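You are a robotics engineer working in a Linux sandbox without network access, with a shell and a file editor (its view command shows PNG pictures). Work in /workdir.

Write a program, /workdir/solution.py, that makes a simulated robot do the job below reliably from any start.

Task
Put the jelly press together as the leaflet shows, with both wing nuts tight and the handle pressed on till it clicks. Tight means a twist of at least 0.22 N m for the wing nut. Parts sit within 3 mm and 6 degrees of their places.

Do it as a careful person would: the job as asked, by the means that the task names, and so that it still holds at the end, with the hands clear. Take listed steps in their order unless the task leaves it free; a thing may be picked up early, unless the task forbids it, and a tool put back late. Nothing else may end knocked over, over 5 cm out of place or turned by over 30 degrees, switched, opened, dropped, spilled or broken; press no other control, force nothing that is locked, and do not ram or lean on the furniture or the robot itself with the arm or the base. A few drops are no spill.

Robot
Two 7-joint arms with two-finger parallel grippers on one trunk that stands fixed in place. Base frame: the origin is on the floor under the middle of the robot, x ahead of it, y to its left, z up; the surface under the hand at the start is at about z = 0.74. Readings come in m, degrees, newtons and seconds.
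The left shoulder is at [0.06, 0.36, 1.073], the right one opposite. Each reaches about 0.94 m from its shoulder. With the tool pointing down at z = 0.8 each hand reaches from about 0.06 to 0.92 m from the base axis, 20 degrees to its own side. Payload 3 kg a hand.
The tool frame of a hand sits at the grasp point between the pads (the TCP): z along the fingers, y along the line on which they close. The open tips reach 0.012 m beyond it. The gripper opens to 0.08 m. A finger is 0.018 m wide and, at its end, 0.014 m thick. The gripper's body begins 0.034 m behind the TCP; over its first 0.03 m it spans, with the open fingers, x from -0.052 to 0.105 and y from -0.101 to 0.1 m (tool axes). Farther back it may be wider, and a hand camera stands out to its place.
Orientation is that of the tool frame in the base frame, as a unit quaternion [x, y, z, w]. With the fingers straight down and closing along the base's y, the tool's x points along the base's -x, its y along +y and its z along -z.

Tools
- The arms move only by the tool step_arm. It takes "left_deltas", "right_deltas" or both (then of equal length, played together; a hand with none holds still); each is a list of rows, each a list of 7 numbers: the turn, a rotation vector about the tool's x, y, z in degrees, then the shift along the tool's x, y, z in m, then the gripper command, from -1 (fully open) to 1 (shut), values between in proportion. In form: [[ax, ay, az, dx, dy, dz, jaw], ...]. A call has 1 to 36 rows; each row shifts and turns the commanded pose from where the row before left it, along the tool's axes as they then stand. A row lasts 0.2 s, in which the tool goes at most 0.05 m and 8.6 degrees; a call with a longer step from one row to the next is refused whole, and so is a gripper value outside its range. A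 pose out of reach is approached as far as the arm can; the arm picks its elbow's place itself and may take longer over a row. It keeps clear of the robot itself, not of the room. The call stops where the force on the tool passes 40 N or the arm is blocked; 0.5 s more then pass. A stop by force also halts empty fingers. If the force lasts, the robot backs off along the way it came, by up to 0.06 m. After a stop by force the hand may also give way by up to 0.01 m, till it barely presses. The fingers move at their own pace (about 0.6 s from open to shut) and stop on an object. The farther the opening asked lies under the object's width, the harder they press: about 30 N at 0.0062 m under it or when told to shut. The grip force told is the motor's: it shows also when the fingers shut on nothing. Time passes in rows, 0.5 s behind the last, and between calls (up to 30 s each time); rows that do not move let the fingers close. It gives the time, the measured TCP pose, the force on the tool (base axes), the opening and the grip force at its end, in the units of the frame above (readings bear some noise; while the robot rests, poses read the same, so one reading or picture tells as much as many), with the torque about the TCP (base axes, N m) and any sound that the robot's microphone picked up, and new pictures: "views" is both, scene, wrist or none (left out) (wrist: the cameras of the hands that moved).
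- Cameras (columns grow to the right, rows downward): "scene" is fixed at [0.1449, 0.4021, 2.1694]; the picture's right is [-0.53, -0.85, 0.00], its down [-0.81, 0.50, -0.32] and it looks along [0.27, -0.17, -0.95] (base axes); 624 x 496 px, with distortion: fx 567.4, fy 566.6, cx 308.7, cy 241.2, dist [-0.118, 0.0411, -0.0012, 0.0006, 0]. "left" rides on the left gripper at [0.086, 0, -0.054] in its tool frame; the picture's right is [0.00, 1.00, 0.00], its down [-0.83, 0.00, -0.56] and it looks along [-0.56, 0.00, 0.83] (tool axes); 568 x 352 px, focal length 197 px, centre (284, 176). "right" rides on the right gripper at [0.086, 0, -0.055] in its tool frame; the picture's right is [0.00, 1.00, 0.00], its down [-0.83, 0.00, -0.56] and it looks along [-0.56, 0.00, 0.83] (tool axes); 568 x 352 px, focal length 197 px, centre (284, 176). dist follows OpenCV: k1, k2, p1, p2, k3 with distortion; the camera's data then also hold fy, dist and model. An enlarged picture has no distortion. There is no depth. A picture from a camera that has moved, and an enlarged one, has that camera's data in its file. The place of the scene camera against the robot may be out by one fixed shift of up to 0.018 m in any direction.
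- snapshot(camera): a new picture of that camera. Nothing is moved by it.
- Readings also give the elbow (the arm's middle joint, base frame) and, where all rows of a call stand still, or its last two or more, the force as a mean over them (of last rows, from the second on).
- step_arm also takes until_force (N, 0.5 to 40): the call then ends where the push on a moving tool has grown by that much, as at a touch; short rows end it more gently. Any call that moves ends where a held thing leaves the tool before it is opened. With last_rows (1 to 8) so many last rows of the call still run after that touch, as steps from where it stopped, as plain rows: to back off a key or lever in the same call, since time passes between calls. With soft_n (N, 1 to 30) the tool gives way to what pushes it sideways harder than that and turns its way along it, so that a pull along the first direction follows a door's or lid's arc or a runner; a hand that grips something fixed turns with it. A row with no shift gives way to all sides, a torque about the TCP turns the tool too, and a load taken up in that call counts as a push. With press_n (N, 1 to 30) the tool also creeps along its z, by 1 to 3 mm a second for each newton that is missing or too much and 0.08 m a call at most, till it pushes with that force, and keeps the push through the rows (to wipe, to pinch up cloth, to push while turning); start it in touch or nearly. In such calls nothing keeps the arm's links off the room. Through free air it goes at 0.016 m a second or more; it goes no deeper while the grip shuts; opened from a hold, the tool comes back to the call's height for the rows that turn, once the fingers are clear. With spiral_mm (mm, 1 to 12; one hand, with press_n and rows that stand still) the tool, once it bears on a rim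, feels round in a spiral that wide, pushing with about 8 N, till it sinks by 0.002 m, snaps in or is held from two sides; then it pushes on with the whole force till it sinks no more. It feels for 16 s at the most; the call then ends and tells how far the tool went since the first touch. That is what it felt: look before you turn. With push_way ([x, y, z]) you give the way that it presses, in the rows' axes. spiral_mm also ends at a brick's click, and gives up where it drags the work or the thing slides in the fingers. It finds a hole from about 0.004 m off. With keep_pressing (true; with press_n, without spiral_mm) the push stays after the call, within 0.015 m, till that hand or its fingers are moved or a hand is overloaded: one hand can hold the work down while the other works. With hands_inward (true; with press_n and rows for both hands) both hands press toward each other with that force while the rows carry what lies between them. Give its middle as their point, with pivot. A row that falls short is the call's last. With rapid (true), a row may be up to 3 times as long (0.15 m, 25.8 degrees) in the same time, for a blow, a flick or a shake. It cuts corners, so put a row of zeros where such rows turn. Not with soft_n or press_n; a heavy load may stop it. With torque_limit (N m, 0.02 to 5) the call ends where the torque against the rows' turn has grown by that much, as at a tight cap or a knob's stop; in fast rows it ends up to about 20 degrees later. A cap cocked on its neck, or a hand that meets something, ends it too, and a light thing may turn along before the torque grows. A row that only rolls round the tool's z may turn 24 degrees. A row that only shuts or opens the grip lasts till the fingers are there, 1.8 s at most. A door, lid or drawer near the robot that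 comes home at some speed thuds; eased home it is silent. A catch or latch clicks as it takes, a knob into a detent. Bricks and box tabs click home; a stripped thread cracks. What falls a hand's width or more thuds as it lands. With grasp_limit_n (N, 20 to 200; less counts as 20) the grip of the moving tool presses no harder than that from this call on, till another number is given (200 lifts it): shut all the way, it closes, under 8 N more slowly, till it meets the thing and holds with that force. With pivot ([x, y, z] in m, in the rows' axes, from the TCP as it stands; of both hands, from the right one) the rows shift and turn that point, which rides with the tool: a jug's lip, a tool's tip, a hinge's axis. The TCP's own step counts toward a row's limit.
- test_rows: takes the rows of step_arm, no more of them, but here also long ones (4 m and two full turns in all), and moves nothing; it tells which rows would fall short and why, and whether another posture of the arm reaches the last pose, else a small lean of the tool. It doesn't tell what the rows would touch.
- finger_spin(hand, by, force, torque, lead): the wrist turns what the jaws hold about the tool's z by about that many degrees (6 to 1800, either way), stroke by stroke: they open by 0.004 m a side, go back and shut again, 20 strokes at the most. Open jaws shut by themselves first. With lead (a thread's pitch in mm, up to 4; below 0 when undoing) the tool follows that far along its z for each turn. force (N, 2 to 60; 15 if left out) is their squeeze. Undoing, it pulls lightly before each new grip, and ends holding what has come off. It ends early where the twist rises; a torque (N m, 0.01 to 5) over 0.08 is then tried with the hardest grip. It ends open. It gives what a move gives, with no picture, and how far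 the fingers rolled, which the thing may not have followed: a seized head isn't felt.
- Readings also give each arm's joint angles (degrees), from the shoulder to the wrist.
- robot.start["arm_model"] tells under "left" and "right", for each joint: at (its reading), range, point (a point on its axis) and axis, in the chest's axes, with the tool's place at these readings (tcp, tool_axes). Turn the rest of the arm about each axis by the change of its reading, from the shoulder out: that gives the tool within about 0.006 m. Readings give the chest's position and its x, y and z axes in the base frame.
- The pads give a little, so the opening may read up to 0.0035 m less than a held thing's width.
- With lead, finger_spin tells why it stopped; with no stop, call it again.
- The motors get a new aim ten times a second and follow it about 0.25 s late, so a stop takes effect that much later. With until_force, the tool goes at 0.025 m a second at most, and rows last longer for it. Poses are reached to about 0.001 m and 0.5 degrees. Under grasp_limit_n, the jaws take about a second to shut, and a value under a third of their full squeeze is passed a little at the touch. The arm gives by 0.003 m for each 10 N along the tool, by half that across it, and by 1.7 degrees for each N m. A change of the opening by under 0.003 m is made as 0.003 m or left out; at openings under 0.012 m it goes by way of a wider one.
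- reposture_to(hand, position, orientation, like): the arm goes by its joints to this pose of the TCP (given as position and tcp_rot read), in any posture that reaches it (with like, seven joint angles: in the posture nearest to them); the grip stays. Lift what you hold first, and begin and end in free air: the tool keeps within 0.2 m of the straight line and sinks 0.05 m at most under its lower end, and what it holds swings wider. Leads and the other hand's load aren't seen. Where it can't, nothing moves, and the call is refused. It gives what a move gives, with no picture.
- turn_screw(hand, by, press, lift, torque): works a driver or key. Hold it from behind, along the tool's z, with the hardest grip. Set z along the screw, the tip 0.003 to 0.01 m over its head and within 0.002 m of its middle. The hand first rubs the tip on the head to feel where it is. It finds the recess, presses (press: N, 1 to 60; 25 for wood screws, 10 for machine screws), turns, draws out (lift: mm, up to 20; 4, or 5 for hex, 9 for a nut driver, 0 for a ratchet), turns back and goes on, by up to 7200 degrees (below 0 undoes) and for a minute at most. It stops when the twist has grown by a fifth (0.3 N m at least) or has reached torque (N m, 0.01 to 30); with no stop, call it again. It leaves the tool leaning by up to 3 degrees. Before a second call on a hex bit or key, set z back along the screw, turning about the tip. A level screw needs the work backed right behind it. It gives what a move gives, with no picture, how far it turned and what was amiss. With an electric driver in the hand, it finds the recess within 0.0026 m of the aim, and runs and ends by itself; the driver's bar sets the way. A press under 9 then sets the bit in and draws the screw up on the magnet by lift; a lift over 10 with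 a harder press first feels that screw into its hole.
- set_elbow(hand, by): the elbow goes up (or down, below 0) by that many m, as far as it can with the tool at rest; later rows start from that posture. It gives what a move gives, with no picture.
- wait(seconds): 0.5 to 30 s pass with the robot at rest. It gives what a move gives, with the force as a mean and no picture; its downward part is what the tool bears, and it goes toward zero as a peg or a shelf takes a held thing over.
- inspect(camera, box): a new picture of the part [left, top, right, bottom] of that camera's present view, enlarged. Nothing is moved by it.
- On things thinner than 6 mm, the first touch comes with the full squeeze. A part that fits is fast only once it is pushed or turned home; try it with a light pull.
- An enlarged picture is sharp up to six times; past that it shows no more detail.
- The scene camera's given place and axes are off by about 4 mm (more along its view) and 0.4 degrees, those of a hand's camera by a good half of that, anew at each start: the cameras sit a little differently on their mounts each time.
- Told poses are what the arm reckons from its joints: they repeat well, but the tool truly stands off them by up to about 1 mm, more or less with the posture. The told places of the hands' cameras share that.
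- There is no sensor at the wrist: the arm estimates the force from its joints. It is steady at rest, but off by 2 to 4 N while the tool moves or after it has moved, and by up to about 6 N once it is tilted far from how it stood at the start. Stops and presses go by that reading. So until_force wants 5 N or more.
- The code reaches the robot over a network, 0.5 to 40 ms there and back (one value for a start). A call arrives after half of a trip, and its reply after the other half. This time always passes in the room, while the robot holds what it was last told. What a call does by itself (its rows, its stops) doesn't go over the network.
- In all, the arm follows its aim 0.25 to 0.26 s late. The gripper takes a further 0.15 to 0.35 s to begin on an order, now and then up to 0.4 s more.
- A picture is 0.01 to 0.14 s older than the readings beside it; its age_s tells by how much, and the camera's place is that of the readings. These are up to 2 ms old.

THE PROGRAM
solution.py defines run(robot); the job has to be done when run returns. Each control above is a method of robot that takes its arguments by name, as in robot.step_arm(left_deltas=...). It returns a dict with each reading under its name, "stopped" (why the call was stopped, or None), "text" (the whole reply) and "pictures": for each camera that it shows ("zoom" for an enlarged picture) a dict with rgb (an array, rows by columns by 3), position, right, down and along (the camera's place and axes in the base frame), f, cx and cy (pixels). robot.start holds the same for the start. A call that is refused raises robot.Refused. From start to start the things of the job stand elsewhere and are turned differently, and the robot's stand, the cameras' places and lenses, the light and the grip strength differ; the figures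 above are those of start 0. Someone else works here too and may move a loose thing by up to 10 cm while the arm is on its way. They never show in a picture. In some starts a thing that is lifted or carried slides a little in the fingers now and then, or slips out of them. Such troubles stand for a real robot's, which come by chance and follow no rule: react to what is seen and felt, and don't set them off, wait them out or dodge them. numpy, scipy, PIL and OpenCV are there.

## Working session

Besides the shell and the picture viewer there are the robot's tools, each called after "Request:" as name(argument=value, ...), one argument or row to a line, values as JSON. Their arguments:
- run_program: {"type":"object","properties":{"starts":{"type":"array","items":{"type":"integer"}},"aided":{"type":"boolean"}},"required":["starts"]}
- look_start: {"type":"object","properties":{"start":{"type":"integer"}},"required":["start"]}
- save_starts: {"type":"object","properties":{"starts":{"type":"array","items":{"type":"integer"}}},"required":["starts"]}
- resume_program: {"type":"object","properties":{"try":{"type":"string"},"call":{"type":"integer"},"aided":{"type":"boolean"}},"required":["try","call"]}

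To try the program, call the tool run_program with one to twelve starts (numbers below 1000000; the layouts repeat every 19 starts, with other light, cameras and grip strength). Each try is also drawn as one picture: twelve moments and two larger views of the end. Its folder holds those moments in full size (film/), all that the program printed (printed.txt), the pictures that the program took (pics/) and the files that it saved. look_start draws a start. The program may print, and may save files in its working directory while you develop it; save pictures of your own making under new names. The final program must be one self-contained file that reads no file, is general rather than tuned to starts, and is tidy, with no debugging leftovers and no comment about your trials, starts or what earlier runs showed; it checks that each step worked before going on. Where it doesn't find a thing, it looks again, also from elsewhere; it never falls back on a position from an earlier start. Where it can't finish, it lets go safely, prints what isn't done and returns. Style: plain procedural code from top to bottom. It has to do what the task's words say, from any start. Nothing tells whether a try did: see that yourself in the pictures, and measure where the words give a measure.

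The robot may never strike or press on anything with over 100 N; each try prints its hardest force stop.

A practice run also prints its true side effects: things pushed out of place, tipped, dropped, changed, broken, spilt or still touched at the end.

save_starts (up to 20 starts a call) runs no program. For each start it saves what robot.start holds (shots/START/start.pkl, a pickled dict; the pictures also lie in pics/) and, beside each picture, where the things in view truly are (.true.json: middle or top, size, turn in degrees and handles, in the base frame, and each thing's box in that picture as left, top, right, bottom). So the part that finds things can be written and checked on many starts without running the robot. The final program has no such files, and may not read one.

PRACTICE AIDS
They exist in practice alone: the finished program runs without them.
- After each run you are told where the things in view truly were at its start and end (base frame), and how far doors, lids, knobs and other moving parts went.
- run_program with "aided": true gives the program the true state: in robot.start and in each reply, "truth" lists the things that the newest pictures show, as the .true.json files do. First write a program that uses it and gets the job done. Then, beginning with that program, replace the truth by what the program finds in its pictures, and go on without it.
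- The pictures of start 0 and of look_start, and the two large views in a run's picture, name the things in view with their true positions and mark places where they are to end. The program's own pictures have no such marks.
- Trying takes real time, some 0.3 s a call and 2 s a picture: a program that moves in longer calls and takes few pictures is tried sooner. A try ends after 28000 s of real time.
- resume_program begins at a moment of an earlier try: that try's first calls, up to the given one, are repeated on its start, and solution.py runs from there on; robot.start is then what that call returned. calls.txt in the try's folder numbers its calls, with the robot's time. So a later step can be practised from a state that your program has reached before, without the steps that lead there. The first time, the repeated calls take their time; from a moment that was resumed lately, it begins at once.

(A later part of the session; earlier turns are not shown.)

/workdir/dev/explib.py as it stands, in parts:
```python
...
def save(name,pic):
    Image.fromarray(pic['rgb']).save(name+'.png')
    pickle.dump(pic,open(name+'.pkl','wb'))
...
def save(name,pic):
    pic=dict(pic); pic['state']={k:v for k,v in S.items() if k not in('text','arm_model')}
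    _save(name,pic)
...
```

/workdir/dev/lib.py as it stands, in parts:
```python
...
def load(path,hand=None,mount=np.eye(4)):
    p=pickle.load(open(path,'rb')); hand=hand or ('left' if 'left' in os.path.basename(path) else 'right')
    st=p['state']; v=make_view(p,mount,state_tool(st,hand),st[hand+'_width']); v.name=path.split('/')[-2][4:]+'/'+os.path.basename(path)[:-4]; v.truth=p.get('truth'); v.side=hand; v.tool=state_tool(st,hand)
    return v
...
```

```bash
cd /workdir && ls runs/048_start407 && tail -n 60 runs/048_start407/calls.txt | cut -c1-200; grep -n "^def " solution.py | sed -n 60,140p
```

```text
calls.txt
film
film.png
pics
printed.txt
solution.py
690 1076.2 s step_arm
691 1077.0 s reposture_to
692 1077.9 s step_arm
693 1078.0 s inspect
694 1080.3 s step_arm
695 1082.3 s step_arm
696 1082.3 s inspect
697 1083.6 s step_arm
698 1085.1 s step_arm
699 1086.9 s step_arm
700 1087.7 s reposture_to
701 1087.7 s inspect
702 1088.6 s step_arm
703 1090.1 s step_arm
704 1091.3 s step_arm
705 1092.4 s step_arm
706 1093.5 s step_arm
707 1094.7 s step_arm
708 1102.4 s step_arm
709 1103.6 s step_arm
710 1104.3 s reposture_to
711 1105.2 s step_arm
712 1105.3 s inspect
713 1107.6 s step_arm
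714 1109.5 s step_arm
715 1109.6 s inspect
716 1110.6 s step_arm
717 1112.1 s step_arm
718 1113.9 s step_arm
719 1114.7 s reposture_to
720 1114.7 s inspect
721 1115.6 s step_arm
722 1117.1 s step_arm
723 1118.3 s step_arm
724 1119.4 s step_arm
725 1120.6 s step_arm
726 1121.9 s step_arm
727 1131.9 s step_arm
728 1133.2 s step_arm
729 1133.9 s reposture_to
730 1134.8 s step_arm
731 1134.9 s inspect
732 1137.2 s step_arm
733 1139.2 s step_arm
734 1139.2 s inspect
735 1140.5 s step_arm
736 1141.8 s step_arm
737 1143.8 s step_arm
738 1144.5 s reposture_to
739 1144.6 s inspect
740 1145.6 s step_arm
741 1147.2 s step_arm
742 1148.3 s step_arm
743 1149.5 s step_arm
744 1150.6 s step_arm
745 1151.9 s step_arm
746 1152.8 s reposture_to
747 1154.0 s step_arm
748 1156.4 s reposture_to
749 1158.8 s reposture_to
598:def judge(views, shape, kind, pose, cover):
607:def best_match(views, shape, kind, poses, cover):
620:def table_mask(view, outline):
625:def unexplained(view, colour, cover, outline):
631:def search(views, shape, kind, cover, outline, hunches=()):
646:def edge_cells(view, points, normals):
652:def loose_edges(view, things, outline):
671:def slide_on_edges(view, shape, pose, reach, cover=np.zeros((0, 3, 3))):
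684:def laid(view, pose, points, heights):
696:def distinct(found, points):
705:def search_fallen(views, kind, known, heights, spot, hunches):
733:def leans(most, least=0):
737:def make_grasp(pose, point, width, opening, cost, lying=0, final=True, blind=False, nudge=(0, 0, 0), give=0.005):
747:def pinches(point, up, closing, width, cover, angles, gap=6, cost=0, **traits):
759:def cup_grasps():
764:def pan_grasps():
774:def stave_grasps():
785:def hoop_grasps():
790:def ram_grasps():
799:def beam_grasps():
811:def nut_grasps():
823:def handle_grasps():
835:def make_kind(name, shape, colour, rests, grasps=(), twins=2, fit=(0, 0, 0), play=(0.0005, 0.1, 0.1), lookalikes=(), upsets=()):
846:def make_kinds():
881:def box_points(low, high, spacing):
895:def finger_points(opening):
900:def height_maps(job, without=None):
917:def headroom(heights, points):
923:def arm_room(maps, arm, angles):
937:def bulk(arm):
946:def raised(pose, points, level):
951:def route(job, arm, goal):
982:def tool_pose(job, arm):
987:def joint_angles(job, arm):
991:def grip_force(job, arm):
995:def upright_torque(job, arm):
999:def opening(job, arm):
1003:def command(job, arm, control, **arguments):
1016:def play(job, arm, rows, **options):
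1020:def slide_to(job, arm, goal, step=0.03, **options):
1033:def go_to(job, arm, goal, step=0.03, **options):
1040:def rise(job, arm, height, step=0.02):
1044:def wrist_angle(job, arm):
1049:def roll(job, arm, angle, step=8.5, **options):
1057:def set_jaws(job, arm, width, force=200):
1064:def swing_to(job, arm, angles):
1076:def travel(job, arm, goal, down=True):
1085:def travel_alone(job, arm, goal, down):
1106:def make_things():
1120:def named(job, *names):
1124:def group(job, host):
1128:def is_loose(job, thing):
1132:def joined(things):
1138:def note(job, host, pose):
1144:def cover_of(job, but):
1148:def corners_of(things):
1152:def take_picture(job, arm, points, margin):
1169:def look(job, arm, points=None, margin=0.012):
1178:def calibrate(job, arm):
1186:def hunches(job, views, thing):
1195:def locate(job, arm, views):
1217:def hunt(job, thing, spot, yaw):
1243:def survey(job, wanted):
1266:def look_at(job, arm, thing):
1302:def make_place(host, seat, guides=(), kind=None):
1309:def pose_of(place):
1313:def grasp_costs(job, maps, kind, grasps, poses):
1345:def hold_on(points):
1356:def rough_grasps(job, maps, kind, pose):
1382:def free_spots(job, maps, kind):
1396:def relay_places(job, maps, thing):
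1411:def landings(kind, pose):
1420:def as_it_is(thing):
1425:def plan(job, thing, place):
1459:def make_room(job, thing, place, carry):
1474:def way_down(job, thing):
1492:def nearest_twin(kind, pose, like):
1496:def take(job, carry):
1544:def sight_load(job, arm, view, error):
1560:def sight_place(job, place, view, error):
1579:def find_pivot(job, arm, place):
```

View /workdir/runs/048_start407/film.png

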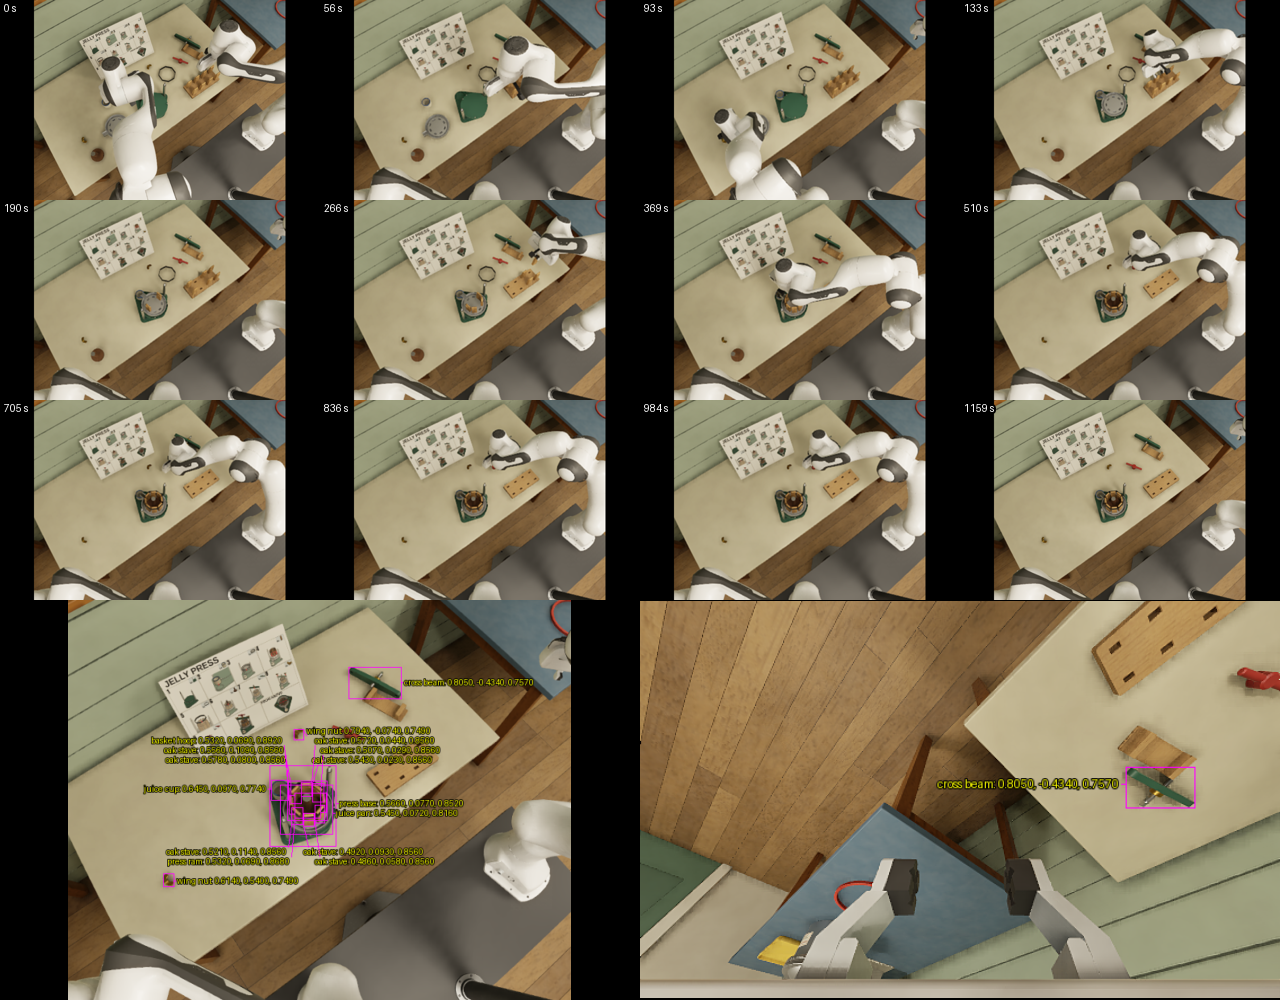

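View /workdir/runs/048_start402/film.png

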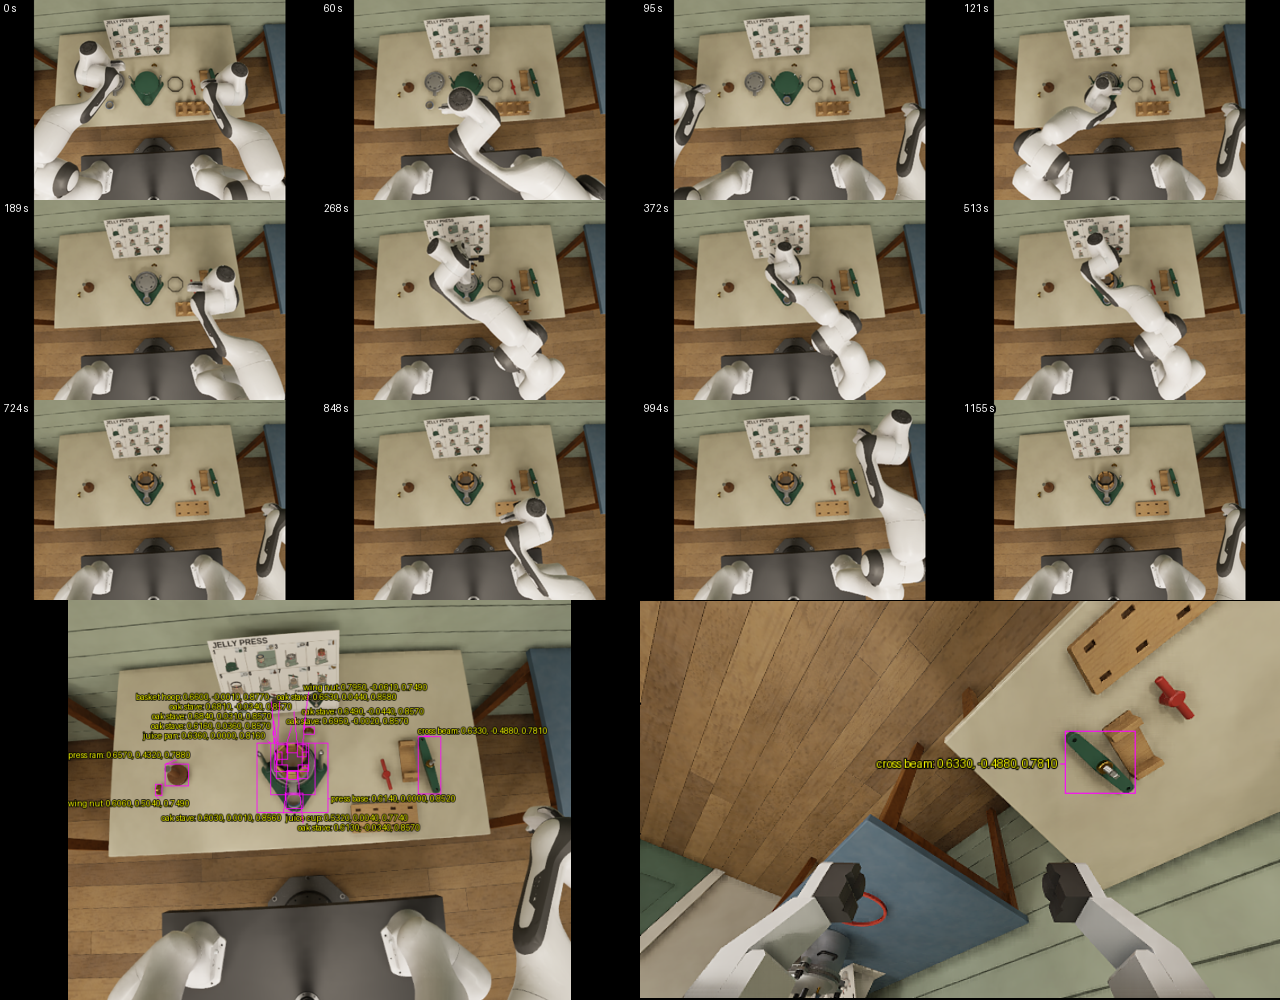

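```bash
cd /workdir && sed -n 1298,1675p solution.py
```

```text
CARRY_COST = 6


def make_place(host, seat, guides=(), kind=None):
    """Where a thing is to go: a seat in a host's frame and the things that guide it in, or a pose on the table."""
    depth, drop, rise = kind.fit if kind else (0.0, 0.0005, 0.03)
    slack = {"ram": 0.005, "nut": 0.011, "handle": 0.008}.get(kind and kind.name, 0.003)
    return SimpleNamespace(host=host, seat=seat, guides=guides, depth=depth, drop=drop, rise=rise, slack=slack)


def pose_of(place):
    return place.seat if place.host is None else place.host.pose @ place.seat


def grasp_costs(job, maps, kind, grasps, poses):
    """What it costs each arm to hold a thing with each grasp at rows of poses, and which pose of a row is cheapest.

    Both by row, arm and grasp."""
    tools = np.array([poses @ grasp.pose for grasp in grasps])
    costs = np.full((len(job.arms), *tools.shape[:3]), np.inf)
    own = np.full(tools.shape[:3], np.inf)
    slants = np.degrees(np.arccos(np.clip(np.sum(poses[..., :3, 2] * poses[:, :1, :3, 2], -1), -1, 1)))
    for k, grasp in enumerate(grasps):
        usable = (tools[k, ..., 2, 2] < 0.1) & (np.abs(tools[k, ..., 2, 1]) < 0.46)
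        fingers, body = carried(tools[k][usable], finger_points(grasp.opening)), carried(tools[k][usable], BODY)
        free = (headroom(maps[2], fingers) > -0.0005) & (headroom(maps[4], body) > 0.003)
        tight = 2.0 * (headroom(maps[6], fingers) < 0.0005) + 1.5 * (headroom(maps[20], body) < 0.005)
        own[k][usable] = np.where(free, tight, np.inf)
        level = 1 + tools[k, ..., 2, 2]
        own[k] += grasp.cost + grasp.lying * (poses[..., 2, 2] < 0.7) + slants / 10 + 2 * level + 3 * level ** 3
    low = tools[np.isfinite(own)]
    high = low.copy()
    high[:, 2, 3] = np.where(low[:, 2, 3] > 0.81, np.maximum(low[:, 2, 3] + kind.fit[2] + 0.025, 1.02), 0.92)
    for k, arm in enumerate(job.arms if len(low) else ()):
        angles, reached = solve(arm, low)
        lifted, cleared = solve(arm, high, angles)
        spare = np.minimum(np.minimum(angles, lifted) - arm.limits[:, 0], arm.limits[:, 1] - np.maximum(angles, lifted))
        strain = np.maximum(0, 20 - spare[:, 1:].min(1)) / 10 + np.linalg.norm(low[:, :2, 3] - arm.shoulder[:2] - [0.45, 0], axis=1)
        strain += np.abs(angles[:, 6]) / 400 + np.abs(angles[:, 2]) / 20
        for failure in [goal for culprit, goal in job.failures if culprit is arm]:
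            strain += 3 * np.exp(-np.sum(((low - failure)[:, :2] * [1.5, 1.5, 1.5, 15]) ** 2, (1, 2)))
        costs[k][np.isfinite(own)] = np.where(reached & cleared & (arm_room(maps, arm, angles) > 0), strain, np.inf)
    costs = (costs + own).transpose(2, 0, 1, 3)
    return costs.min(3), costs.argmin(3)


def hold_on(points):
    """The width of what lies between the pads, of points in the tool frame, and what a hold on that costs."""
    between = points[(np.abs(points[:, 0]) < 0.009) & (points[:, 2] < 0.012)]
    padded = between[np.abs(between[:, 2] - 0.001) < 0.007]
    if len(padded) < 20 or np.ptp(padded[:, 1]) < max(0.002, np.ptp(between[:, 1]) - 0.001):
        return 0.0, np.inf
    one, other = (padded[np.abs(padded[:, 1] - end) < 0.0007] for end in (padded[:, 1].min(), padded[:, 1].max()))
    askew = np.linalg.norm((one[:, None] - other)[..., ::2], axis=2).min()
    return np.ptp(padded[:, 1]), 10 * askew / np.ptp(padded[:, 1])


def rough_grasps(job, maps, kind, pose):
    """The best few grasps of a thing as it now lies, also askew and off centre, for where the room allows none of its own."""
    heights, points, grasps = height_maps(job)[2], apply(pose, skin(kind.shape, 0.0012)), []
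    spots = np.unique(carried(pose @ kind.twins, np.array([grasp.point for grasp in kind.grasps])).reshape(-1, 3).round(3), axis=0)
    ahead = heading(pose[:, np.argmin(np.abs(pose[2, :3]))])
    for spot in spots[::1 + len(spots) // 9]:
        near = points[np.linalg.norm(points - spot, axis=1) < 0.05]
        droop = 2000 * kind.shape.areas.sum() * np.linalg.norm((points.mean(0) - spot)[:2])
        for yaw, roll, lean in itertools.product(range(0, 360, 15), (0, -10, 10), range(-50, 51, 10)):
            tool = shift(*spot) @ turn(z=ahead + yaw) @ turn(x=roll) @ DOWN @ turn(y=lean)
            seen = apply(inverse(tool), near)
            across = np.append(seen[(np.abs(seen[:, 0]) < 0.012) & (seen[:, 2] < 0.012), 1], 0)
            tool, width = tool @ shift(y=(across.min() + across.max()) / 2), np.ptp(across)
            for aside in (0, 0.034 - width / 2, width / 2 - 0.034) if width < 0.066 else ():
                gape, start = width + 0.012 + 2 * abs(aside), tool @ shift(y=aside)
                lift = shift(z=max(0, 0.002 - headroom(heights, apply(start, finger_points(gape)))))
                if headroom(maps[4], apply(lift @ start, BODY)) > 0.003:
                    held, cost = hold_on(apply(inverse(lift @ tool), near))
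                    cost += 5 + (lean / 40) ** 2 + abs(roll) / 10 + abs(aside) * 80
                    if cost < 15:
                        grasps.append(make_grasp(inverse(pose) @ lift @ start, apply(inverse(pose), tool[:3, 3]), held, gape,
                                                 cost + droop, final=False, give=0.75 * held))
    costs = grasp_costs(job, maps, kind, grasps, pose[None, None])[0].min((0, 1)) if grasps else []
    return [grasps[k] for k in np.argsort(costs)[:30] if costs[k] < np.inf]


def free_spots(job, maps, kind):
    """Bare spots of the table where a thing can be put down, to the left, ahead and to the right."""
    bare = np.zeros(maps[2].shape, np.uint8)
    cv2.fillConvexPoly(bare, ((job.outline - MAP_CORNER) / CELL).astype(np.int32), 1)
    room = cv2.distanceTransform(bare & (maps[2] < TABLE + 0.001), cv2.DIST_L2, 3) * CELL
    room -= np.linalg.norm(kind.shape.points[:, :2], axis=1).max()
    y, x = np.indices(room.shape) * CELL + MAP_CORNER[::-1, None, None]
    spots = []
    for side in (0.33, 0, -0.33):
        best = np.argmax(np.minimum(room, 0.1) - 0.25 * np.hypot(x - 0.5, y - side) - (room < 0.02))
        spots.append((x.flat[best], y.flat[best]))
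    return spots


def relay_places(job, maps, thing):
    """Places where a thing can wait to be taken with another grasp or by the other arm."""
    kind = thing.kind
    if kind.name == "stave":
        rack, = named(job, "rack")
        empty = [seat for seat in RACK_SEATS if not any(other.seat is seat and other.host is rack for other in job.things)]
        places = [make_place(rack, seat, ("rack",), kind) for seat in empty]
    else:
        places = []
    for rest, yaws in (kind.rests + kind.upsets)[:2] + thing.rests:
        places += [make_place(None, shift(x, y, TABLE) @ turn(z=yaw) @ rest)
                   for x, y in free_spots(job, maps, kind) for yaw in yaws[::3]]
    return places


def landings(kind, pose):
    """The poses in which a thing may be let go on the table. A nut or the handle rights itself from a slant."""
    slants = {"nut": (0, 15, -15, 25, -25), "handle": (0, 18, -18, 36, -36)}.get(kind.name, (0,))
    poses = np.array([pose @ twin @ turn(x=slant) for slant in slants for twin in kind.twins])
    poses[[tilt(other) > max(tilt(pose), 20) + 19 for other in poses]] = pose
    poses[:, 2, 3] += apply(pose, kind.shape.points)[:, 2].min() - carried(poses, kind.shape.points)[..., 2].min(1)
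    return poses


def as_it_is(thing):
    """The rests of a thing that keeps its present slant."""
    return [(raised(frame((0, 0, 0), thing.pose[:3, :3]), thing.shape.points, 0), range(0, 360, 10))]


def plan(job, thing, place):
    """The first carry on the cheapest way of a thing to its place, with up to two halts. With no place, to any halt."""
    kind, maps = thing.kind, height_maps(job, thing)
    holder = next((arm for arm in job.arms if arm.load is thing), None)
    pose, grasps = raised(thing.pose, kind.shape.points, TABLE), kind.grasps
    ends = np.array([pose @ kind.twins, (shift(z=place.drop) @ pose_of(place) if place else pose) @ kind.twins])
    if holder:
        grasps = grasps + [SimpleNamespace(**{**vars(holder.grasp), "pose": inverse(holder.grip)})]
    elif not thing.host and grasp_costs(job, maps, kind, grasps, ends[:1])[0].min() > 8:
        grasps = grasps + rough_grasps(job, maps, kind, pose)
        thing.rests = as_it_is(thing)
    (source, target), (source_twin, target_twin) = grasp_costs(job, maps, kind, grasps, ends)
    target[:, [not (place and grasp.final) for grasp in grasps]] = np.inf
    if holder:
        source[:] = np.inf
        source[[arm is holder for arm in job.arms], -1] = 0
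    places, totals, poses, choices = [place], (source + target)[None], ends[1:], target_twin[None]
    if totals.min() > CARRY_COST + 3:
        halts = relay_places(job, maps, thing)
        arrivals = np.array([landings(kind, pose_of(halt)) for halt in halts])
        arrive, arrive_twin = grasp_costs(job, maps, kind, grasps, arrivals)
        leave = grasp_costs(job, maps, kind, grasps, arrivals[:, :len(kind.twins)])[0]
        onward = (leave + target).min((1, 2)) + CARRY_COST
        onward = np.minimum(onward, ((leave[:, None] + arrive).min((2, 3)) + onward + CARRY_COST).min(1))
        places, poses, choices = places + halts, [*poses, *arrivals], np.vstack([choices, arrive_twin])
        totals = np.vstack([totals, source + arrive + (onward[:, None, None] if place else 0)])
    where, who, how = np.unravel_index(np.argmin(totals), totals.shape)
    if totals.min() == np.inf:
        return SimpleNamespace(cost=np.inf)
    return SimpleNamespace(cost=totals.min(), thing=thing, arm=job.arms[who], grasp=grasps[how], place=places[where],
                           start=ends[0][source_twin[who, how]] @ grasps[how].pose,
                           twin=inverse(shift(z=places[where].drop) @ pose_of(places[where])) @ poses[where][choices[where, who, how]])


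def make_room(job, thing, place, carry):
    """The carry given, or one that takes another part out of the way if that is worth it."""
    for other in job.things:
        if other is thing or other.host or not other.found or not other.kind.grasps or apart(other.pose, thing.pose)[0] > 0.25:
            continue
        pose, other.pose = other.pose, None
        eased = plan(job, thing, place).cost
        other.pose = pose
        if eased + CARRY_COST < carry.cost:
            aside = plan(job, other, None)
            aside.cost += eased + CARRY_COST
            carry = min(carry, aside, key=lambda carry: carry.cost)
    return carry


def way_down(job, thing):
    """A carry of a held thing to any halt, at its present slant if no other is in reach."""
    carry = plan(job, thing, None)
    if carry.cost == np.inf:
        thing.rests = as_it_is(thing)
        carry = plan(job, thing, None)
    return carry


# ---------------------------------------------------------------- taking and putting

TOUCH, TWIST = 8, 0.45  # the force (N) that ends a gentle move, and the twist (N m) that ends the turning of a nut
WING_TIPS, FORK = 0.054, 0.026  # openings that clear a nut's wings, and that clear only its hub
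PRIED = 8  # the force (N) with which the wings pry at that fork under a twist of 0.3 N m or more
PITCH, TIGHT = 0.00125, 0.22  # of the thread (m), and the twist (N m) that a nut has to bear
FASTENERS = "nut", "handle"


def nearest_twin(kind, pose, like):
    return min(pose @ kind.twins, key=lambda twin: apart(twin, like)[1])


def take(job, carry):
    """Picks a thing up. Gives False if it has moved so far that the carry needs a new plan."""
    arm, thing, grasp = carry.arm, carry.thing, carry.grasp
    set_jaws(job, arm, grasp.opening)
    if grasp.blind and carry.place.host:
        travel(job, arm, shift(z=0.05) @ pose_of(carry.place) @ carry.twin @ grasp.pose)
        if not sight_place(job, carry.place, look(job, arm), 0.004):
            raise Setback(f"the seat of the {thing.kind.name} is hidden")
    travel(job, arm, shift(z=0.07) @ carry.start)
    look_at(job, arm, thing)
    pose = nearest_twin(thing.kind, thing.pose, carry.start @ inverse(grasp.pose))
    goal = pose @ grasp.pose
    distance, angle = apart(goal, carry.start)
    if distance > 0.015 or angle > 15:
        return False
    if headroom(height_maps(job, thing)[0], apply(goal, bulk(arm))) < -0.003:
        job.failures.append(job.goal)
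        return False
    nudge = pose[:3, :3] @ grasp.nudge
    go_to(job, arm, shift(z=0.035) @ shift(*-0.003 * nudge) @ goal, 0.005, until_force=TOUCH)
    for _ in range(2):
        if slide_to(job, arm, shift(*-0.003 * nudge) @ goal, 0.005, until_force=TOUCH):
            rise(job, arm, 0.0005)
        if tool_pose(job, arm)[2, 3] < goal[2, 3] - 0.003 * nudge[2] + 0.0035:
            break
    else:
        raise Setback(f"the fingers don't get down to the {thing.kind.name}")
    view = look(job, arm, corners_of([thing]))
    seen, support = fit([view], thing.shape, pose, cover_of(job, [thing]), [0.001, 0.001, 0.001, 1, 1, 1], 0.0015)
    if support < 0.5:
        raise Setback(f"the {thing.kind.name} isn't between the fingers")
    if nudge.any():
        go_to(job, arm, shift(*0.002 * nudge) @ goal, 0.003)
    set_jaws(job, arm, 0, 20 if thing.kind.name == "nut" and not grasp.final else 200)  # a hard pinch can shoot a nut away
    if not max(0.001, grasp.width - grasp.give) < opening(job, arm) < grasp.width + 0.006:
        set_jaws(job, arm, grasp.opening)
        raise Setback(f"the fingers missed the {thing.kind.name}")
    grip = inverse(grasp.pose) if nudge.any() else inverse(tool_pose(job, arm)) @ pose
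    arm.load, arm.grasp, arm.grip = thing, copy.copy(grasp), shift(y=-apply(grip, grasp.point)[1]) @ grip
    thing.origin, host, thing.host = thing.pose, thing.host, None
    if slide_to(job, arm, shift(z=0.02) @ tool_pose(job, arm), 0.005, until_force=20):
        arm.load = None
        thing.pose, thing.host = thing.origin, host
        set_jaws(job, arm, grasp.opening)
        raise Setback(f"the {thing.kind.name} doesn't come along")
    return True


def sight_load(job, arm, view, error):
    """Finds how the held thing sits in the fingers, also where it has slid or swung in them. Tells whether it shows."""
    thing, tool, cover = arm.load, tool_pose(job, arm), cover_of(job, [arm.load])
    spread = [0.003, 0.0007, 0.002, 2, 5, 1.5]
    pose, support = fit([view], thing.shape, thing.pose, cover, spread, error, tool)
    slides = [shift(x, 0, z) for x in (-0.003, 0, 0.003) for z in (0, 0.003, 0.006) if support < 0.85]
    slides += [shift(z=z) @ turn(y=swing) for z in (0, 0.005, 0.01) for swing in (0, -8, 8, -18, 18, -30, 30) if support < 0.7]
    for moved in slides:
        other = fit([view], thing.shape, tool @ moved @ arm.grip, cover, spread, 0.002, tool)
        if other[1] > support + 0.04:
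            pose, support = other
    if support > 0.4:
        thing.pose, arm.grip = pose, inverse(tool) @ pose
    return support > 0.4


def sight_place(job, place, view, error):
    """Finds exactly where a seat is, from the things round it. Tells whether they are in sight."""
    guides = [thing for thing in group(job, place.host) if thing.kind.name in place.guides]
    shape, cover = joined(guides), cover_of(job, guides)
    if len(edge_points(view, shape, place.host.pose, cover)[0]) < 40:
        return False
    pose, support = None, 0.0
    for reach in (error, 0.001, 0.008):
        other = fit([view], shape, place.host.pose, cover, [0.006, 0.006, 0.0007, 0.1, 0.1, 2], reach, shift(*pose_of(place)[:3, 3]))
        if other[1] > support + 0.04:
            pose, support = other
        if support > SHARP:
            break
    if support < 0.4:
        raise Setback(f"the {place.host.kind.name} isn't where it was")
    note(job, place.host, pose)
    return True


def find_pivot(job, arm, place):
    """Finds how far the fingers sit off the axis round which the hand rolls, from two looks at a seat half a turn apart."""
    axes, spots = [], []
    for angle in (60, -120):
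        roll(job, arm, angle - wrist_angle(job, arm))
        if not sight_place(job, place, look(job, arm, pose_of(place)[None, :3, 3], 0.05), 0.004):
            return
        axes.append(tool_pose(job, arm)[:2, :2])
        spots.append(pose_of(place)[:2, 3])
    offset = np.linalg.solve(axes[0] - axes[1], spots[0] - spots[1])
    if np.linalg.norm(offset) < 0.004:
        arm.pivot, arm.aim = np.append(-offset, 0), None


def tool_goal(carry, height=0.0):
    """Where the tool has to be for the held thing to be some way over its place."""
    return shift(z=height) @ pose_of(carry.place) @ carry.twin @ inverse(carry.arm.grip)


def height_over(job, carry):
    return tool_pose(job, carry.arm)[2, 3] - tool_goal(carry)[2, 3]


def take_aim(job, carry, error):
    """Looks at the held thing and at its place. Gives False if it has shifted so far that the carry needs a new plan."""
    arm, thing, place = carry.arm, carry.thing, carry.place
    view = look(job, arm, np.vstack([corners_of([thing]), apply(pose_of(place), thing.shape.points)]))
    if not sight_load(job, arm, view, error) and place.host:
        raise Setback(f"the {thing.kind.name} doesn't show in the fingers")
    if place.host and not sight_place(job, place, view, error) and height_over(job, carry) < place.rise + 0.005:
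        if not sight_place(job, place, look(job, arm), error) and not arm.grasp.blind:
            raise Setback(f"the seat of the {thing.kind.name} is hidden")
    distance, angle = apart(inverse(arm.grip), carry.grasp.pose)
    return distance < 0.006 and angle < 8


def catch_thread(job, carry):
    """Turns a nut that bears on its stud, and tries with a light pull whether the thread has taken it."""
    arm = carry.arm
    go_to(job, arm, tool_goal(carry, height_over(job, carry) - 0.0015))
    for _ in range(3):
        roll(job, arm, 80, torque_limit=0.6)
        go_to(job, arm, (tool_pose(job, arm) if arm.aim is None else arm.aim) @ shift(z=0.0003))
    here = tool_pose(job, arm)
    slide_to(job, arm, shift(z=0.007) @ here, 0.001, until_force=7)
    lifted = tool_pose(job, arm)[2, 3] - here[2, 3]
    return lifted < 0.003


def put(job, carry):
    """Brings the held thing to its place, lowers it in and lets go. Gives False if the carry needs a new plan."""
    arm, thing, place = carry.arm, carry.thing, carry.place
    job.carry, screwed = carry, place.host and thing.kind.name == "nut"
    travel(job, arm, tool_goal(carry, place.rise), down=False)
    if not take_aim(job, carry, 0.005):
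        return False
    go_to(job, arm, tool_goal(carry, max(place.rise, height_over(job, carry))))
    go_to(job, arm, tool_goal(carry, place.rise), 0.02)
    if screwed and not arm.pivot.any():
        find_pivot(job, arm, place)
    for aside in ((0, 0), (0, 0), (1, 0), (-1, 0), (0, 1), (0, -1)):
        if screwed:
            roll(job, arm, -120 - wrist_angle(job, arm))
            carry.twin = turn(z=heading((inverse(pose_of(place)) @ thing.pose)[:, 0]))
        if place.host and not take_aim(job, carry, 0.002):
            return False
        offset = shift(*np.array(aside) * 0.0012)
        go_to(job, arm, offset @ tool_goal(carry, place.depth + 0.005), 0.01)
        touched = slide_to(job, arm, offset @ tool_goal(carry, place.drop or -0.002), 0.002, until_force=TOUCH)
        if catch_thread(job, carry) if screwed else not place.host or height_over(job, carry) < place.drop + place.slack:
            break
        rise(job, arm, place.rise - height_over(job, carry), 0.01)
    else:
        raise Setback(f"the {thing.kind.name} doesn't go in")
    arm.load, thing.rests = None, []
    if screwed:
        settle(job, thing, place)
    if not place.host:
        thing.pose = pose_of(place)
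        if touched:
            rise(job, arm, 0.001)
    set_jaws(job, arm, arm.grasp.opening)
    rise(job, arm, 0.06)
    return True


def settle(job, thing, place):
    """Notes a thing as fitted. A nut or the handle keeps the height and the turn at which it is."""
    seen = inverse(pose_of(place)) @ thing.pose
    thing.host, thing.seat = place.host, place.seat
    if thing.kind.name in FASTENERS:
        thing.seat = place.seat @ shift(z=max(0, seen[2, 3])) @ turn(z=heading(seen[:, 0]))
    note(job, place.host, place.host.pose)


def sight_seat(job, arm, thing, place, guess):
    """Looks at a thing in its seat. Gives its pose in the seat's frame."""
```

```bash
cd /workdir && sed -n 730,880p solution.py; ls runs/048_start407/pics | tail -n 30; ls runs/048_start407/film; ls dev
```

```text
X, Y, Z = np.eye(3)


def leans(most, least=0):
    return [lean for lean in range(-most, most + 1, 15) if abs(lean) >= least]


def make_grasp(pose, point, width, opening, cost, lying=0, final=True, blind=False, nudge=(0, 0, 0), give=0.005):
    """A pose of the tool in a thing's frame, with the point between the pads.

    lying: what it costs more unless the thing is upright. final: whether it will do for fitting the thing.
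    blind: whether the thing then hides its seat from the camera. give: by how much the width may fall short.
    nudge: a way in which the fingers slide till their edges bear on the thing."""
    return SimpleNamespace(pose=pose, point=point, width=width, opening=opening, cost=cost, lying=lying, final=final,
                           blind=blind, nudge=np.array(nudge), give=give)


def pinches(point, up, closing, width, cover, angles, gap=6, cost=0, **traits):
    """Grasps of a point (mm) from the side called up, leaning by some angles about the line on which the fingers close.

    The fingers' ends pass the point by cover, and stand off by gap a side before they shut."""
    grasps = []
    for lean in angles:
        behind = 12 * math.cos(math.radians(lean)) + 9 * abs(math.sin(math.radians(lean))) - cover
        pose = frame((point + behind * up) * MM, np.c_[np.cross(up, closing), closing, -up]) @ turn(y=lean)
        grasps.append(make_grasp(pose, np.array(point) * MM, width * MM, (width + 2 * gap) * MM, cost + (lean / 40) ** 2, **traits))
    return grasps


def cup_grasps():
    """By the rim, or by the bottom where it is upside down."""
    return pinches((0, 0, 36), Z, X, 54, 10, leans(90)) + pinches((0, 0, 10), -Z, X, 54, 10, leans(60), cost=2, final=False)


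def pan_grasps():
    """By the spout, with the fingers' edges against the wall, which keeps the heavy pan from drooping."""
    grasps = []
    for lean in leans(30):
        out = 73.8 + 9 * math.cos(math.radians(lean)) + 12 * abs(math.sin(math.radians(lean)))
        for way, blind in ((X, True), (-X, False)):
            grasps += pinches((0, -out, 12), Z, way, 26.4, 8, [lean], cost=abs(lean) / 8 + 4 * blind, blind=blind, nudge=Y)
    return grasps


def stave_grasps():
    """By the top. A lying one across its width or its thickness, at a slant so that it can be stood up."""
    grasps = pinches((0, 0, 75), Z, X, 8, 7, leans(90), gap=5) + pinches((0, 0, 75), Z, Y, 29, 7, leans(90), gap=5, cost=0.5)
    for way in (1, -1):
        grasps += pinches((0, 0, 70), X, way * Y, 29, 4, leans(60), cost=2) + pinches((0, 0, 75), Y, way * X, 8, 5, leans(60), cost=2)
        for height, cost in ((30, 3), (7, 5)):
            grasps += pinches((0, 0, height), X, way * Y, 29, 4, leans(30), cost=cost, final=False)
            grasps += pinches((0, 0, height), Y, way * X, 13.6, 2, leans(30), cost=cost, final=False)
    return grasps


def hoop_grasps():
    """By the wall."""
    return [grasp for way in (X, -X) for grasp in pinches((53.1, 0, 13), Z, way, 3, 3.5, leans(45), gap=4)]


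def ram_grasps():
    """By the end of the stem, best straight, which centres it in the basket. From the side where it lies."""
    grasps = [grasp for lean in [-10, -5, 5, 10] + leans(90)
              for grasp in pinches((0, 0, 88), Z, X, 24, 9, [lean], cost=min(abs(lean) / 7, 2))]
    for way in (X, -X):
        grasps += pinches((0, 0, 78), apply(turn(x=-18), Y), way, 24, 7, leans(45), cost=2, final=False)
    return grasps


def beam_grasps():
    """By the square head or the boss, with both posts in the camera's sight. Other ways only to bring it nearer."""
    grasps = pinches((0, 0, 58), Z, Y, 9, 4, leans(45), cost=2, lying=20, final=False)
    for lean in leans(90):
        grasps += pinches((0, 0, 58), Z, X, 9, 4, [lean], lying=20, final=abs(lean) <= 45)
        if abs(lean) >= 30:
            grasps += pinches((0, 0, 22), Z, X, 28, 5.5, [lean], cost=1, nudge=-Z / 2, final=abs(lean) <= 45)
    grasps += pinches((0, 0, -9), -Z, X, 12.7, 6, leans(90, 45), cost=2, final=False)
    return grasps + [grasp for x in (-28, 28) for way in (Z, -Z)
                     for grasp in pinches((x, 0, 8), Y, way, 16, 8, leans(30), cost=4, final=False)]


def nut_grasps():
    """By the wing tips from the top. A lying one end to end, or by the wing tips, also where it has rolled or tipped."""
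    grasps = pinches((0, 0, 15), Z, X, 41.6, 9, [0])
    for way in (1, -1):
        grasps += pinches((0, 0, 8), Y, way * Z, 16, 6.5, leans(45), gap=9, cost=4, final=False)
        grasps += pinches((0, 5.5, 15), -Z, way * X, 41.6, 5, (25 * way, 50 * way), cost=2, final=False)
        for lie, cover, cost in ((turn(), 7, 1), (turn(z=16), 7, 2), (turn(z=-16), 7, 2), (turn(x=-34), 4, 2)):
            grasps += pinches((0, 0, 15), *apply(lie, [Y, way * X]), 41.6, cover, (-50, -40, -25, 0, 25, 40, 50),
                              cost=cost, final=False)
    return grasps


def handle_grasps():
    """By the hub, with the bar askew so that it doesn't hide the spindle. Other ways to bring it nearer or roll it over."""
    grasps = []
    for angle in (0, -24, 24):
        grasps += pinches((0, 0, 18), Z, apply(turn(z=angle), Y), 28, 10, leans(45), final=angle != 0)
        for way in (Y, -Y):
            grasps += pinches((44, 0, 20), *apply(turn(x=angle), [Z, way]), 12.8, 7, leans(45), gap=8, cost=2, final=False)
    for angle, way in itertools.product((63, -63), (Y, -Y)):
        grasps += pinches((44, 0, 20), *apply(turn(x=angle), [Z, way]), 12.8, 4, leans(15), gap=4, cost=4, final=False)
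    return grasps + pinches((0, 0, 5), -Z, X, 28, 6, leans(90), cost=2, final=False)


def make_kind(name, shape, colour, rests, grasps=(), twins=2, fit=(0, 0, 0), play=(0.0005, 0.1, 0.1), lookalikes=(), upsets=()):
    """rests: how it can lie, and at which turns to look for it. upsets: more of them, for after a fall.

    twins: in how many turns about its z it looks alike.
    fit: how far (mm) over its seat it begins to go in, is let go, and is held for a look.
    play: how far its height and its tilts may be off those of a rest. lookalikes: moves that change its look only a little."""
    return SimpleNamespace(name=name, shape=shape, colour=colour, rests=rests, grasps=grasps, play=play, fit=np.array(fit) * MM,
                           twins=np.array([turn(z=360 * k / twins) for k in range(twins)]), lookalikes=lookalikes,
                           upsets=list(upsets))


def make_kinds():
    level, half, whole = np.eye(4), range(0, 180, 10), range(0, 360, 10)

    def aside(height, angle=90):
        return shift(z=height * MM) @ turn(x=angle)

    kinds = [make_kind("leaflet", leaflet_shape(), "paper", []),
             make_kind("base", base_shape(), "green", [(level, whole)]),
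             make_kind("rack", rack_shape(), "wood", [(level, half)]),
             make_kind("rest", rest_shape(), "wood", [(level, half)]),
             make_kind("cup", cup_shape(), "blue", [(level, [0]), (aside(27), whole)],
                       cup_grasps(), 24, (6, 0, 30), upsets=[(aside(46, 180), [0])]),
             make_kind("pan", pan_shape(), "grey", [(level, whole)], pan_grasps(), 1, (11, 9, 25),
                       lookalikes=[turn(z=angle) for angle in (22.5, *range(45, 360, 45))]),
             make_kind("stave", stave_shape(), "wood", [(shift(z=0.0068) @ turn(y=90), whole), (aside(14.5), whole)],
                       stave_grasps(), 2, (11, 0, 25), upsets=[(shift(z=0.011), half)]),
             make_kind("hoop", hoop_shape(), "black", [(level, range(0, 45, 9))], hoop_grasps(), 8, (20, 12, 35)),
             make_kind("ram", ram_shape(), "brown", [(level, [0]), (aside(37, 108), whole)],
                       ram_grasps(), 24, (84, 0, 100)),
             make_kind("beam", beam_shape(), "green",
                       [(aside(17), whole), (shift(z=0.018), half), (shift(z=0.030), half), (shift(z=0.019) @ turn(y=10), whole)],
                       beam_grasps(), 2, (26, 0, 40), (0.004, 5, 5)),
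             make_kind("nut", nut_shape(), "brass", [(level, half), (aside(9), whole), (aside(14.3, 124), whole)],
                       nut_grasps(), 2, (10, 4, 25), (0.0005, 2, 2), [turn(z=-16), turn(z=16)], [(aside(21.6, 180), half)]),
             make_kind("handle", handle_shape(), "red", [(level, half)], handle_grasps(), 2, (14, 0, 30),
                       upsets=[(aside(14) @ turn(z=7.5), whole), (aside(14) @ turn(z=-7.5), whole), (aside(28, 180), half)])]
    return {kind.name: kind for kind in kinds}


# ---------------------------------------------------------------- keeping clear of things

CELL = 0.002
MAP_CORNER = np.array([-0.1, -1.0])


709_zoom.json
709_zoom.png
712_zoom.json
712_zoom.png
717_zoom.json
717_zoom.png
729_zoom.json
729_zoom.png
732_zoom.json
732_zoom.png
737_zoom.json
737_zoom.png
748_zoom.json
748_zoom.png
751_zoom.json
751_zoom.png
756_zoom.json
756_zoom.png
768_zoom.json
768_zoom.png
771_zoom.json
771_zoom.png
776_zoom.json
776_zoom.png
787_zoom.json
787_zoom.png
790_zoom.json
790_zoom.png
795_zoom.json
795_zoom.png
00_0s.png
01_56s.png
02_93s.png
03_133s.png
04_190s.png
05_266s.png
06_369s.png
07_510s.png
08_705s.png
09_836s.png
10_984s.png
11_1159s.png
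colours.py
colours2.py
devpart.py
drop.py
dropflow.py
droptest.py
e30.py
e31.py
e35.py
e36.py
e37.py
e38.py
e39.py
e40.py
e41.py
e42.py
e43.py
e44.py
e45.py
explib.py
fitlib.py
hunt.py
lib.py
m_base.py
m_left.py
m_misc.py
m_pads.py
m_pads2.py
m_pads3.py
m_right.py
mkquick.py
mkresume.py
names.py
quick.py
resume.py
seatdrop.py
sheet.py
show.py
show2.py
slides.py
slips.py
sub.py
t1.py
t10.py
t11.py
t12.py
t13.py
t14.py
t15.py
t16.py
t17.py
t18.py
t2.py
t20.py
t21.py
t22.py
t23.py
t24.py
t25.py
t26.py
t3.py
t30.py
t31.py
t32.py
t33.py
t34.py
t35.py
t36.py
t37.py
t4.py
t40.py
t41.py
t42.py
t43.py
t44.py
t45.py
t46.py
t47.py
t48.py
t49.py
t5.py
t50.py
t51.py
t52.py
t53.py
t54.py
t55.py
t56.py
t57.py
t58.py
t59.py
t6.py
t7.py
t8.py
t9.py
tight.py
tight2.py
x_go.py
x_nut.py
x_nut2.py
x_nut3.py
x_nut4.py
x_nut5.py
x_nut6.py
x_pan.py
x_refuse.py
x_smoke.py
x_survey.py
```

```bash
cd /workdir && python - <<'E'
import json,glob,os
import numpy as np
from PIL import Image, ImageDraw
fs=sorted(glob.glob('runs/048_start407/pics/*.png'), key=lambda f:int(os.path.basename(f).split('_')[0]))
print(len(fs))
last=fs[-16:]
W=Image.new('RGB',(1600,1200))
for i,f in enumerate(last):
    im=Image.open(f).convert('RGB'); im.thumbnail((400,300)); W.paste(im,((i%4)*400,(i//4)*300))
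    j=json.load(open(f[:-4]+'.json'))
    ImageDraw.Draw(W).text(((i%4)*400+3,(i//4)*300+3),os.path.basename(f)+' '+str(np.round(j['position'],3)),fill='yellow')
W.save('tmp/m407.png')
for f in fs[-80:]:
    j=json.load(open(f[:-4]+'.json')); print(os.path.basename(f), np.round(j['position'],3), np.round(j['along'],2))
E
```

```text
145
293_zoom.png [ 0.604 -0.     1.057] [-0.13  0.55 -0.83]
297_zoom.png [ 0.605 -0.002  0.995] [-0.15  0.54 -0.83]
302_zoom.png [ 0.604 -0.002  1.031] [-0.15  0.54 -0.83]
307_zoom.png [0.409 0.493 0.955] [ 0.54  0.15 -0.83]
310_zoom.png [0.407 0.493 0.884] [ 0.55  0.14 -0.82]
317_zoom.png [0.459 0.114 1.184] [ 0.48 -0.29 -0.82]
320_zoom.png [0.461 0.113 1.062] [ 0.48 -0.3  -0.82]
326_zoom.png [0.46  0.112 1.023] [ 0.48 -0.29 -0.83]
333_zoom.png [ 0.614 -0.283  0.885] [ 0.56  0.06 -0.83]
337_zoom.png [ 0.614 -0.284  0.814] [ 0.56  0.06 -0.83]
342_zoom.png [ 0.605 -0.22   0.935] [ 0.56  0.06 -0.83]
354_zoom.png [ 0.604 -0.221  0.884] [ 0.56  0.06 -0.83]
357_zoom.png [ 0.602 -0.215  0.814] [ 0.56  0.04 -0.83]
362_zoom.png [ 0.604 -0.219  0.934] [ 0.56  0.05 -0.83]
374_zoom.png [ 0.605 -0.22   0.885] [ 0.56  0.06 -0.83]
377_zoom.png [ 0.603 -0.219  0.814] [ 0.56  0.05 -0.83]
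382_zoom.png [ 0.605 -0.22   0.934] [ 0.56  0.06 -0.82]
394_zoom.png [ 0.605 -0.22   0.884] [ 0.56  0.05 -0.83]
397_zoom.png [ 0.603 -0.218  0.813] [ 0.56  0.04 -0.83]
402_zoom.png [ 0.604 -0.22   0.934] [ 0.56  0.06 -0.83]
414_zoom.png [ 0.604 -0.22   0.885] [ 0.56  0.06 -0.83]
417_zoom.png [ 0.603 -0.221  0.813] [ 0.56  0.06 -0.83]
422_zoom.png [ 0.604 -0.221  0.935] [ 0.56  0.06 -0.83]
434_zoom.png [ 0.605 -0.22   0.884] [ 0.56  0.06 -0.83]
437_zoom.png [ 0.604 -0.216  0.814] [ 0.56  0.03 -0.83]
442_zoom.png [ 0.604 -0.22   0.934] [ 0.56  0.06 -0.83]
453_zoom.png [ 0.604 -0.22   0.885] [ 0.56  0.06 -0.83]
457_zoom.png [ 0.603 -0.219  0.813] [ 0.56  0.07 -0.83]
462_zoom.png [ 0.605 -0.221  0.934] [ 0.56  0.07 -0.83]
473_zoom.png [ 0.605 -0.22   0.884] [ 0.56  0.06 -0.83]
476_zoom.png [ 0.604 -0.22   0.813] [ 0.56  0.06 -0.83]
482_zoom.png [ 0.604 -0.22   0.934] [ 0.56  0.06 -0.83]
493_zoom.png [ 0.604 -0.22   0.884] [ 0.56  0.06 -0.83]
496_zoom.png [ 0.604 -0.22   0.813] [ 0.56  0.06 -0.83]
501_zoom.png [ 0.605 -0.22   0.934] [ 0.56  0.06 -0.83]
513_zoom.png [ 0.605 -0.22   0.884] [ 0.56  0.05 -0.83]
516_zoom.png [ 0.604 -0.219  0.813] [ 0.56  0.05 -0.83]
521_zoom.png [ 0.606 -0.219  0.935] [ 0.56  0.05 -0.83]
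533_zoom.png [ 0.604 -0.22   0.883] [ 0.56  0.05 -0.83]
536_zoom.png [ 0.604 -0.22   0.813] [ 0.56  0.06 -0.83]
541_zoom.png [ 0.605 -0.22   0.934] [ 0.56  0.06 -0.83]
552_zoom.png [ 0.605 -0.219  0.885] [ 0.56  0.06 -0.83]
555_zoom.png [ 0.604 -0.22   0.814] [ 0.56  0.07 -0.83]
561_zoom.png [ 0.605 -0.221  0.935] [ 0.56  0.06 -0.83]
572_zoom.png [ 0.604 -0.219  0.884] [ 0.56  0.06 -0.83]
575_zoom.png [ 0.604 -0.221  0.814] [ 0.56  0.07 -0.83]
580_zoom.png [ 0.605 -0.22   0.935] [ 0.56  0.06 -0.83]
592_zoom.png [ 0.605 -0.22   0.884] [ 0.56  0.06 -0.83]
595_zoom.png [ 0.604 -0.22   0.814] [ 0.56  0.06 -0.83]
600_zoom.png [ 0.605 -0.22   0.935] [ 0.56  0.06 -0.83]
611_zoom.png [ 0.605 -0.22   0.884] [ 0.56  0.06 -0.83]
614_zoom.png [ 0.604 -0.221  0.813] [ 0.56  0.07 -0.83]
619_zoom.png [ 0.605 -0.221  0.934] [ 0.56  0.06 -0.83]
631_zoom.png [ 0.605 -0.22   0.886] [ 0.56  0.06 -0.83]
634_zoom.png [ 0.604 -0.221  0.813] [ 0.56  0.06 -0.83]
639_zoom.png [ 0.605 -0.22   0.934] [ 0.56  0.06 -0.83]
651_zoom.png [ 0.605 -0.22   0.885] [ 0.56  0.06 -0.83]
654_zoom.png [ 0.604 -0.217  0.813] [ 0.56  0.05 -0.83]
659_zoom.png [ 0.605 -0.22   0.934] [ 0.56  0.06 -0.83]
670_zoom.png [ 0.605 -0.22   0.884] [ 0.56  0.06 -0.83]
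673_zoom.png [ 0.604 -0.221  0.814] [ 0.56  0.06 -0.83]
678_zoom.png [ 0.605 -0.219  0.934] [ 0.56  0.05 -0.83]
690_zoom.png [ 0.605 -0.221  0.886] [ 0.56  0.06 -0.83]
693_zoom.png [ 0.604 -0.214  0.814] [ 0.56  0.03 -0.83]
698_zoom.png [ 0.605 -0.22   0.935] [ 0.56  0.06 -0.83]
709_zoom.png [ 0.605 -0.22   0.885] [ 0.56  0.06 -0.83]
712_zoom.png [ 0.604 -0.22   0.814] [ 0.56  0.06 -0.83]
717_zoom.png [ 0.604 -0.221  0.935] [ 0.56  0.06 -0.83]
729_zoom.png [ 0.605 -0.22   0.884] [ 0.56  0.06 -0.82]
732_zoom.png [ 0.604 -0.219  0.813] [ 0.56  0.05 -0.83]
737_zoom.png [ 0.605 -0.219  0.934] [ 0.56  0.05 -0.83]
748_zoom.png [ 0.604 -0.221  0.885] [ 0.56  0.06 -0.83]
751_zoom.png [ 0.605 -0.221  0.814] [ 0.56  0.06 -0.83]
756_zoom.png [ 0.604 -0.22   0.935] [ 0.56  0.06 -0.83]
768_zoom.png [ 0.604 -0.22   0.884] [ 0.56  0.06 -0.82]
771_zoom.png [ 0.603 -0.22   0.813] [ 0.56  0.07 -0.82]
776_zoom.png [ 0.605 -0.22   0.934] [ 0.56  0.06 -0.83]
787_zoom.png [ 0.605 -0.22   0.884] [ 0.56  0.06 -0.83]
790_zoom.png [ 0.604 -0.219  0.814] [ 0.56  0.05 -0.83]
795_zoom.png [ 0.605 -0.221  0.934] [ 0.56  0.06 -0.83]
```

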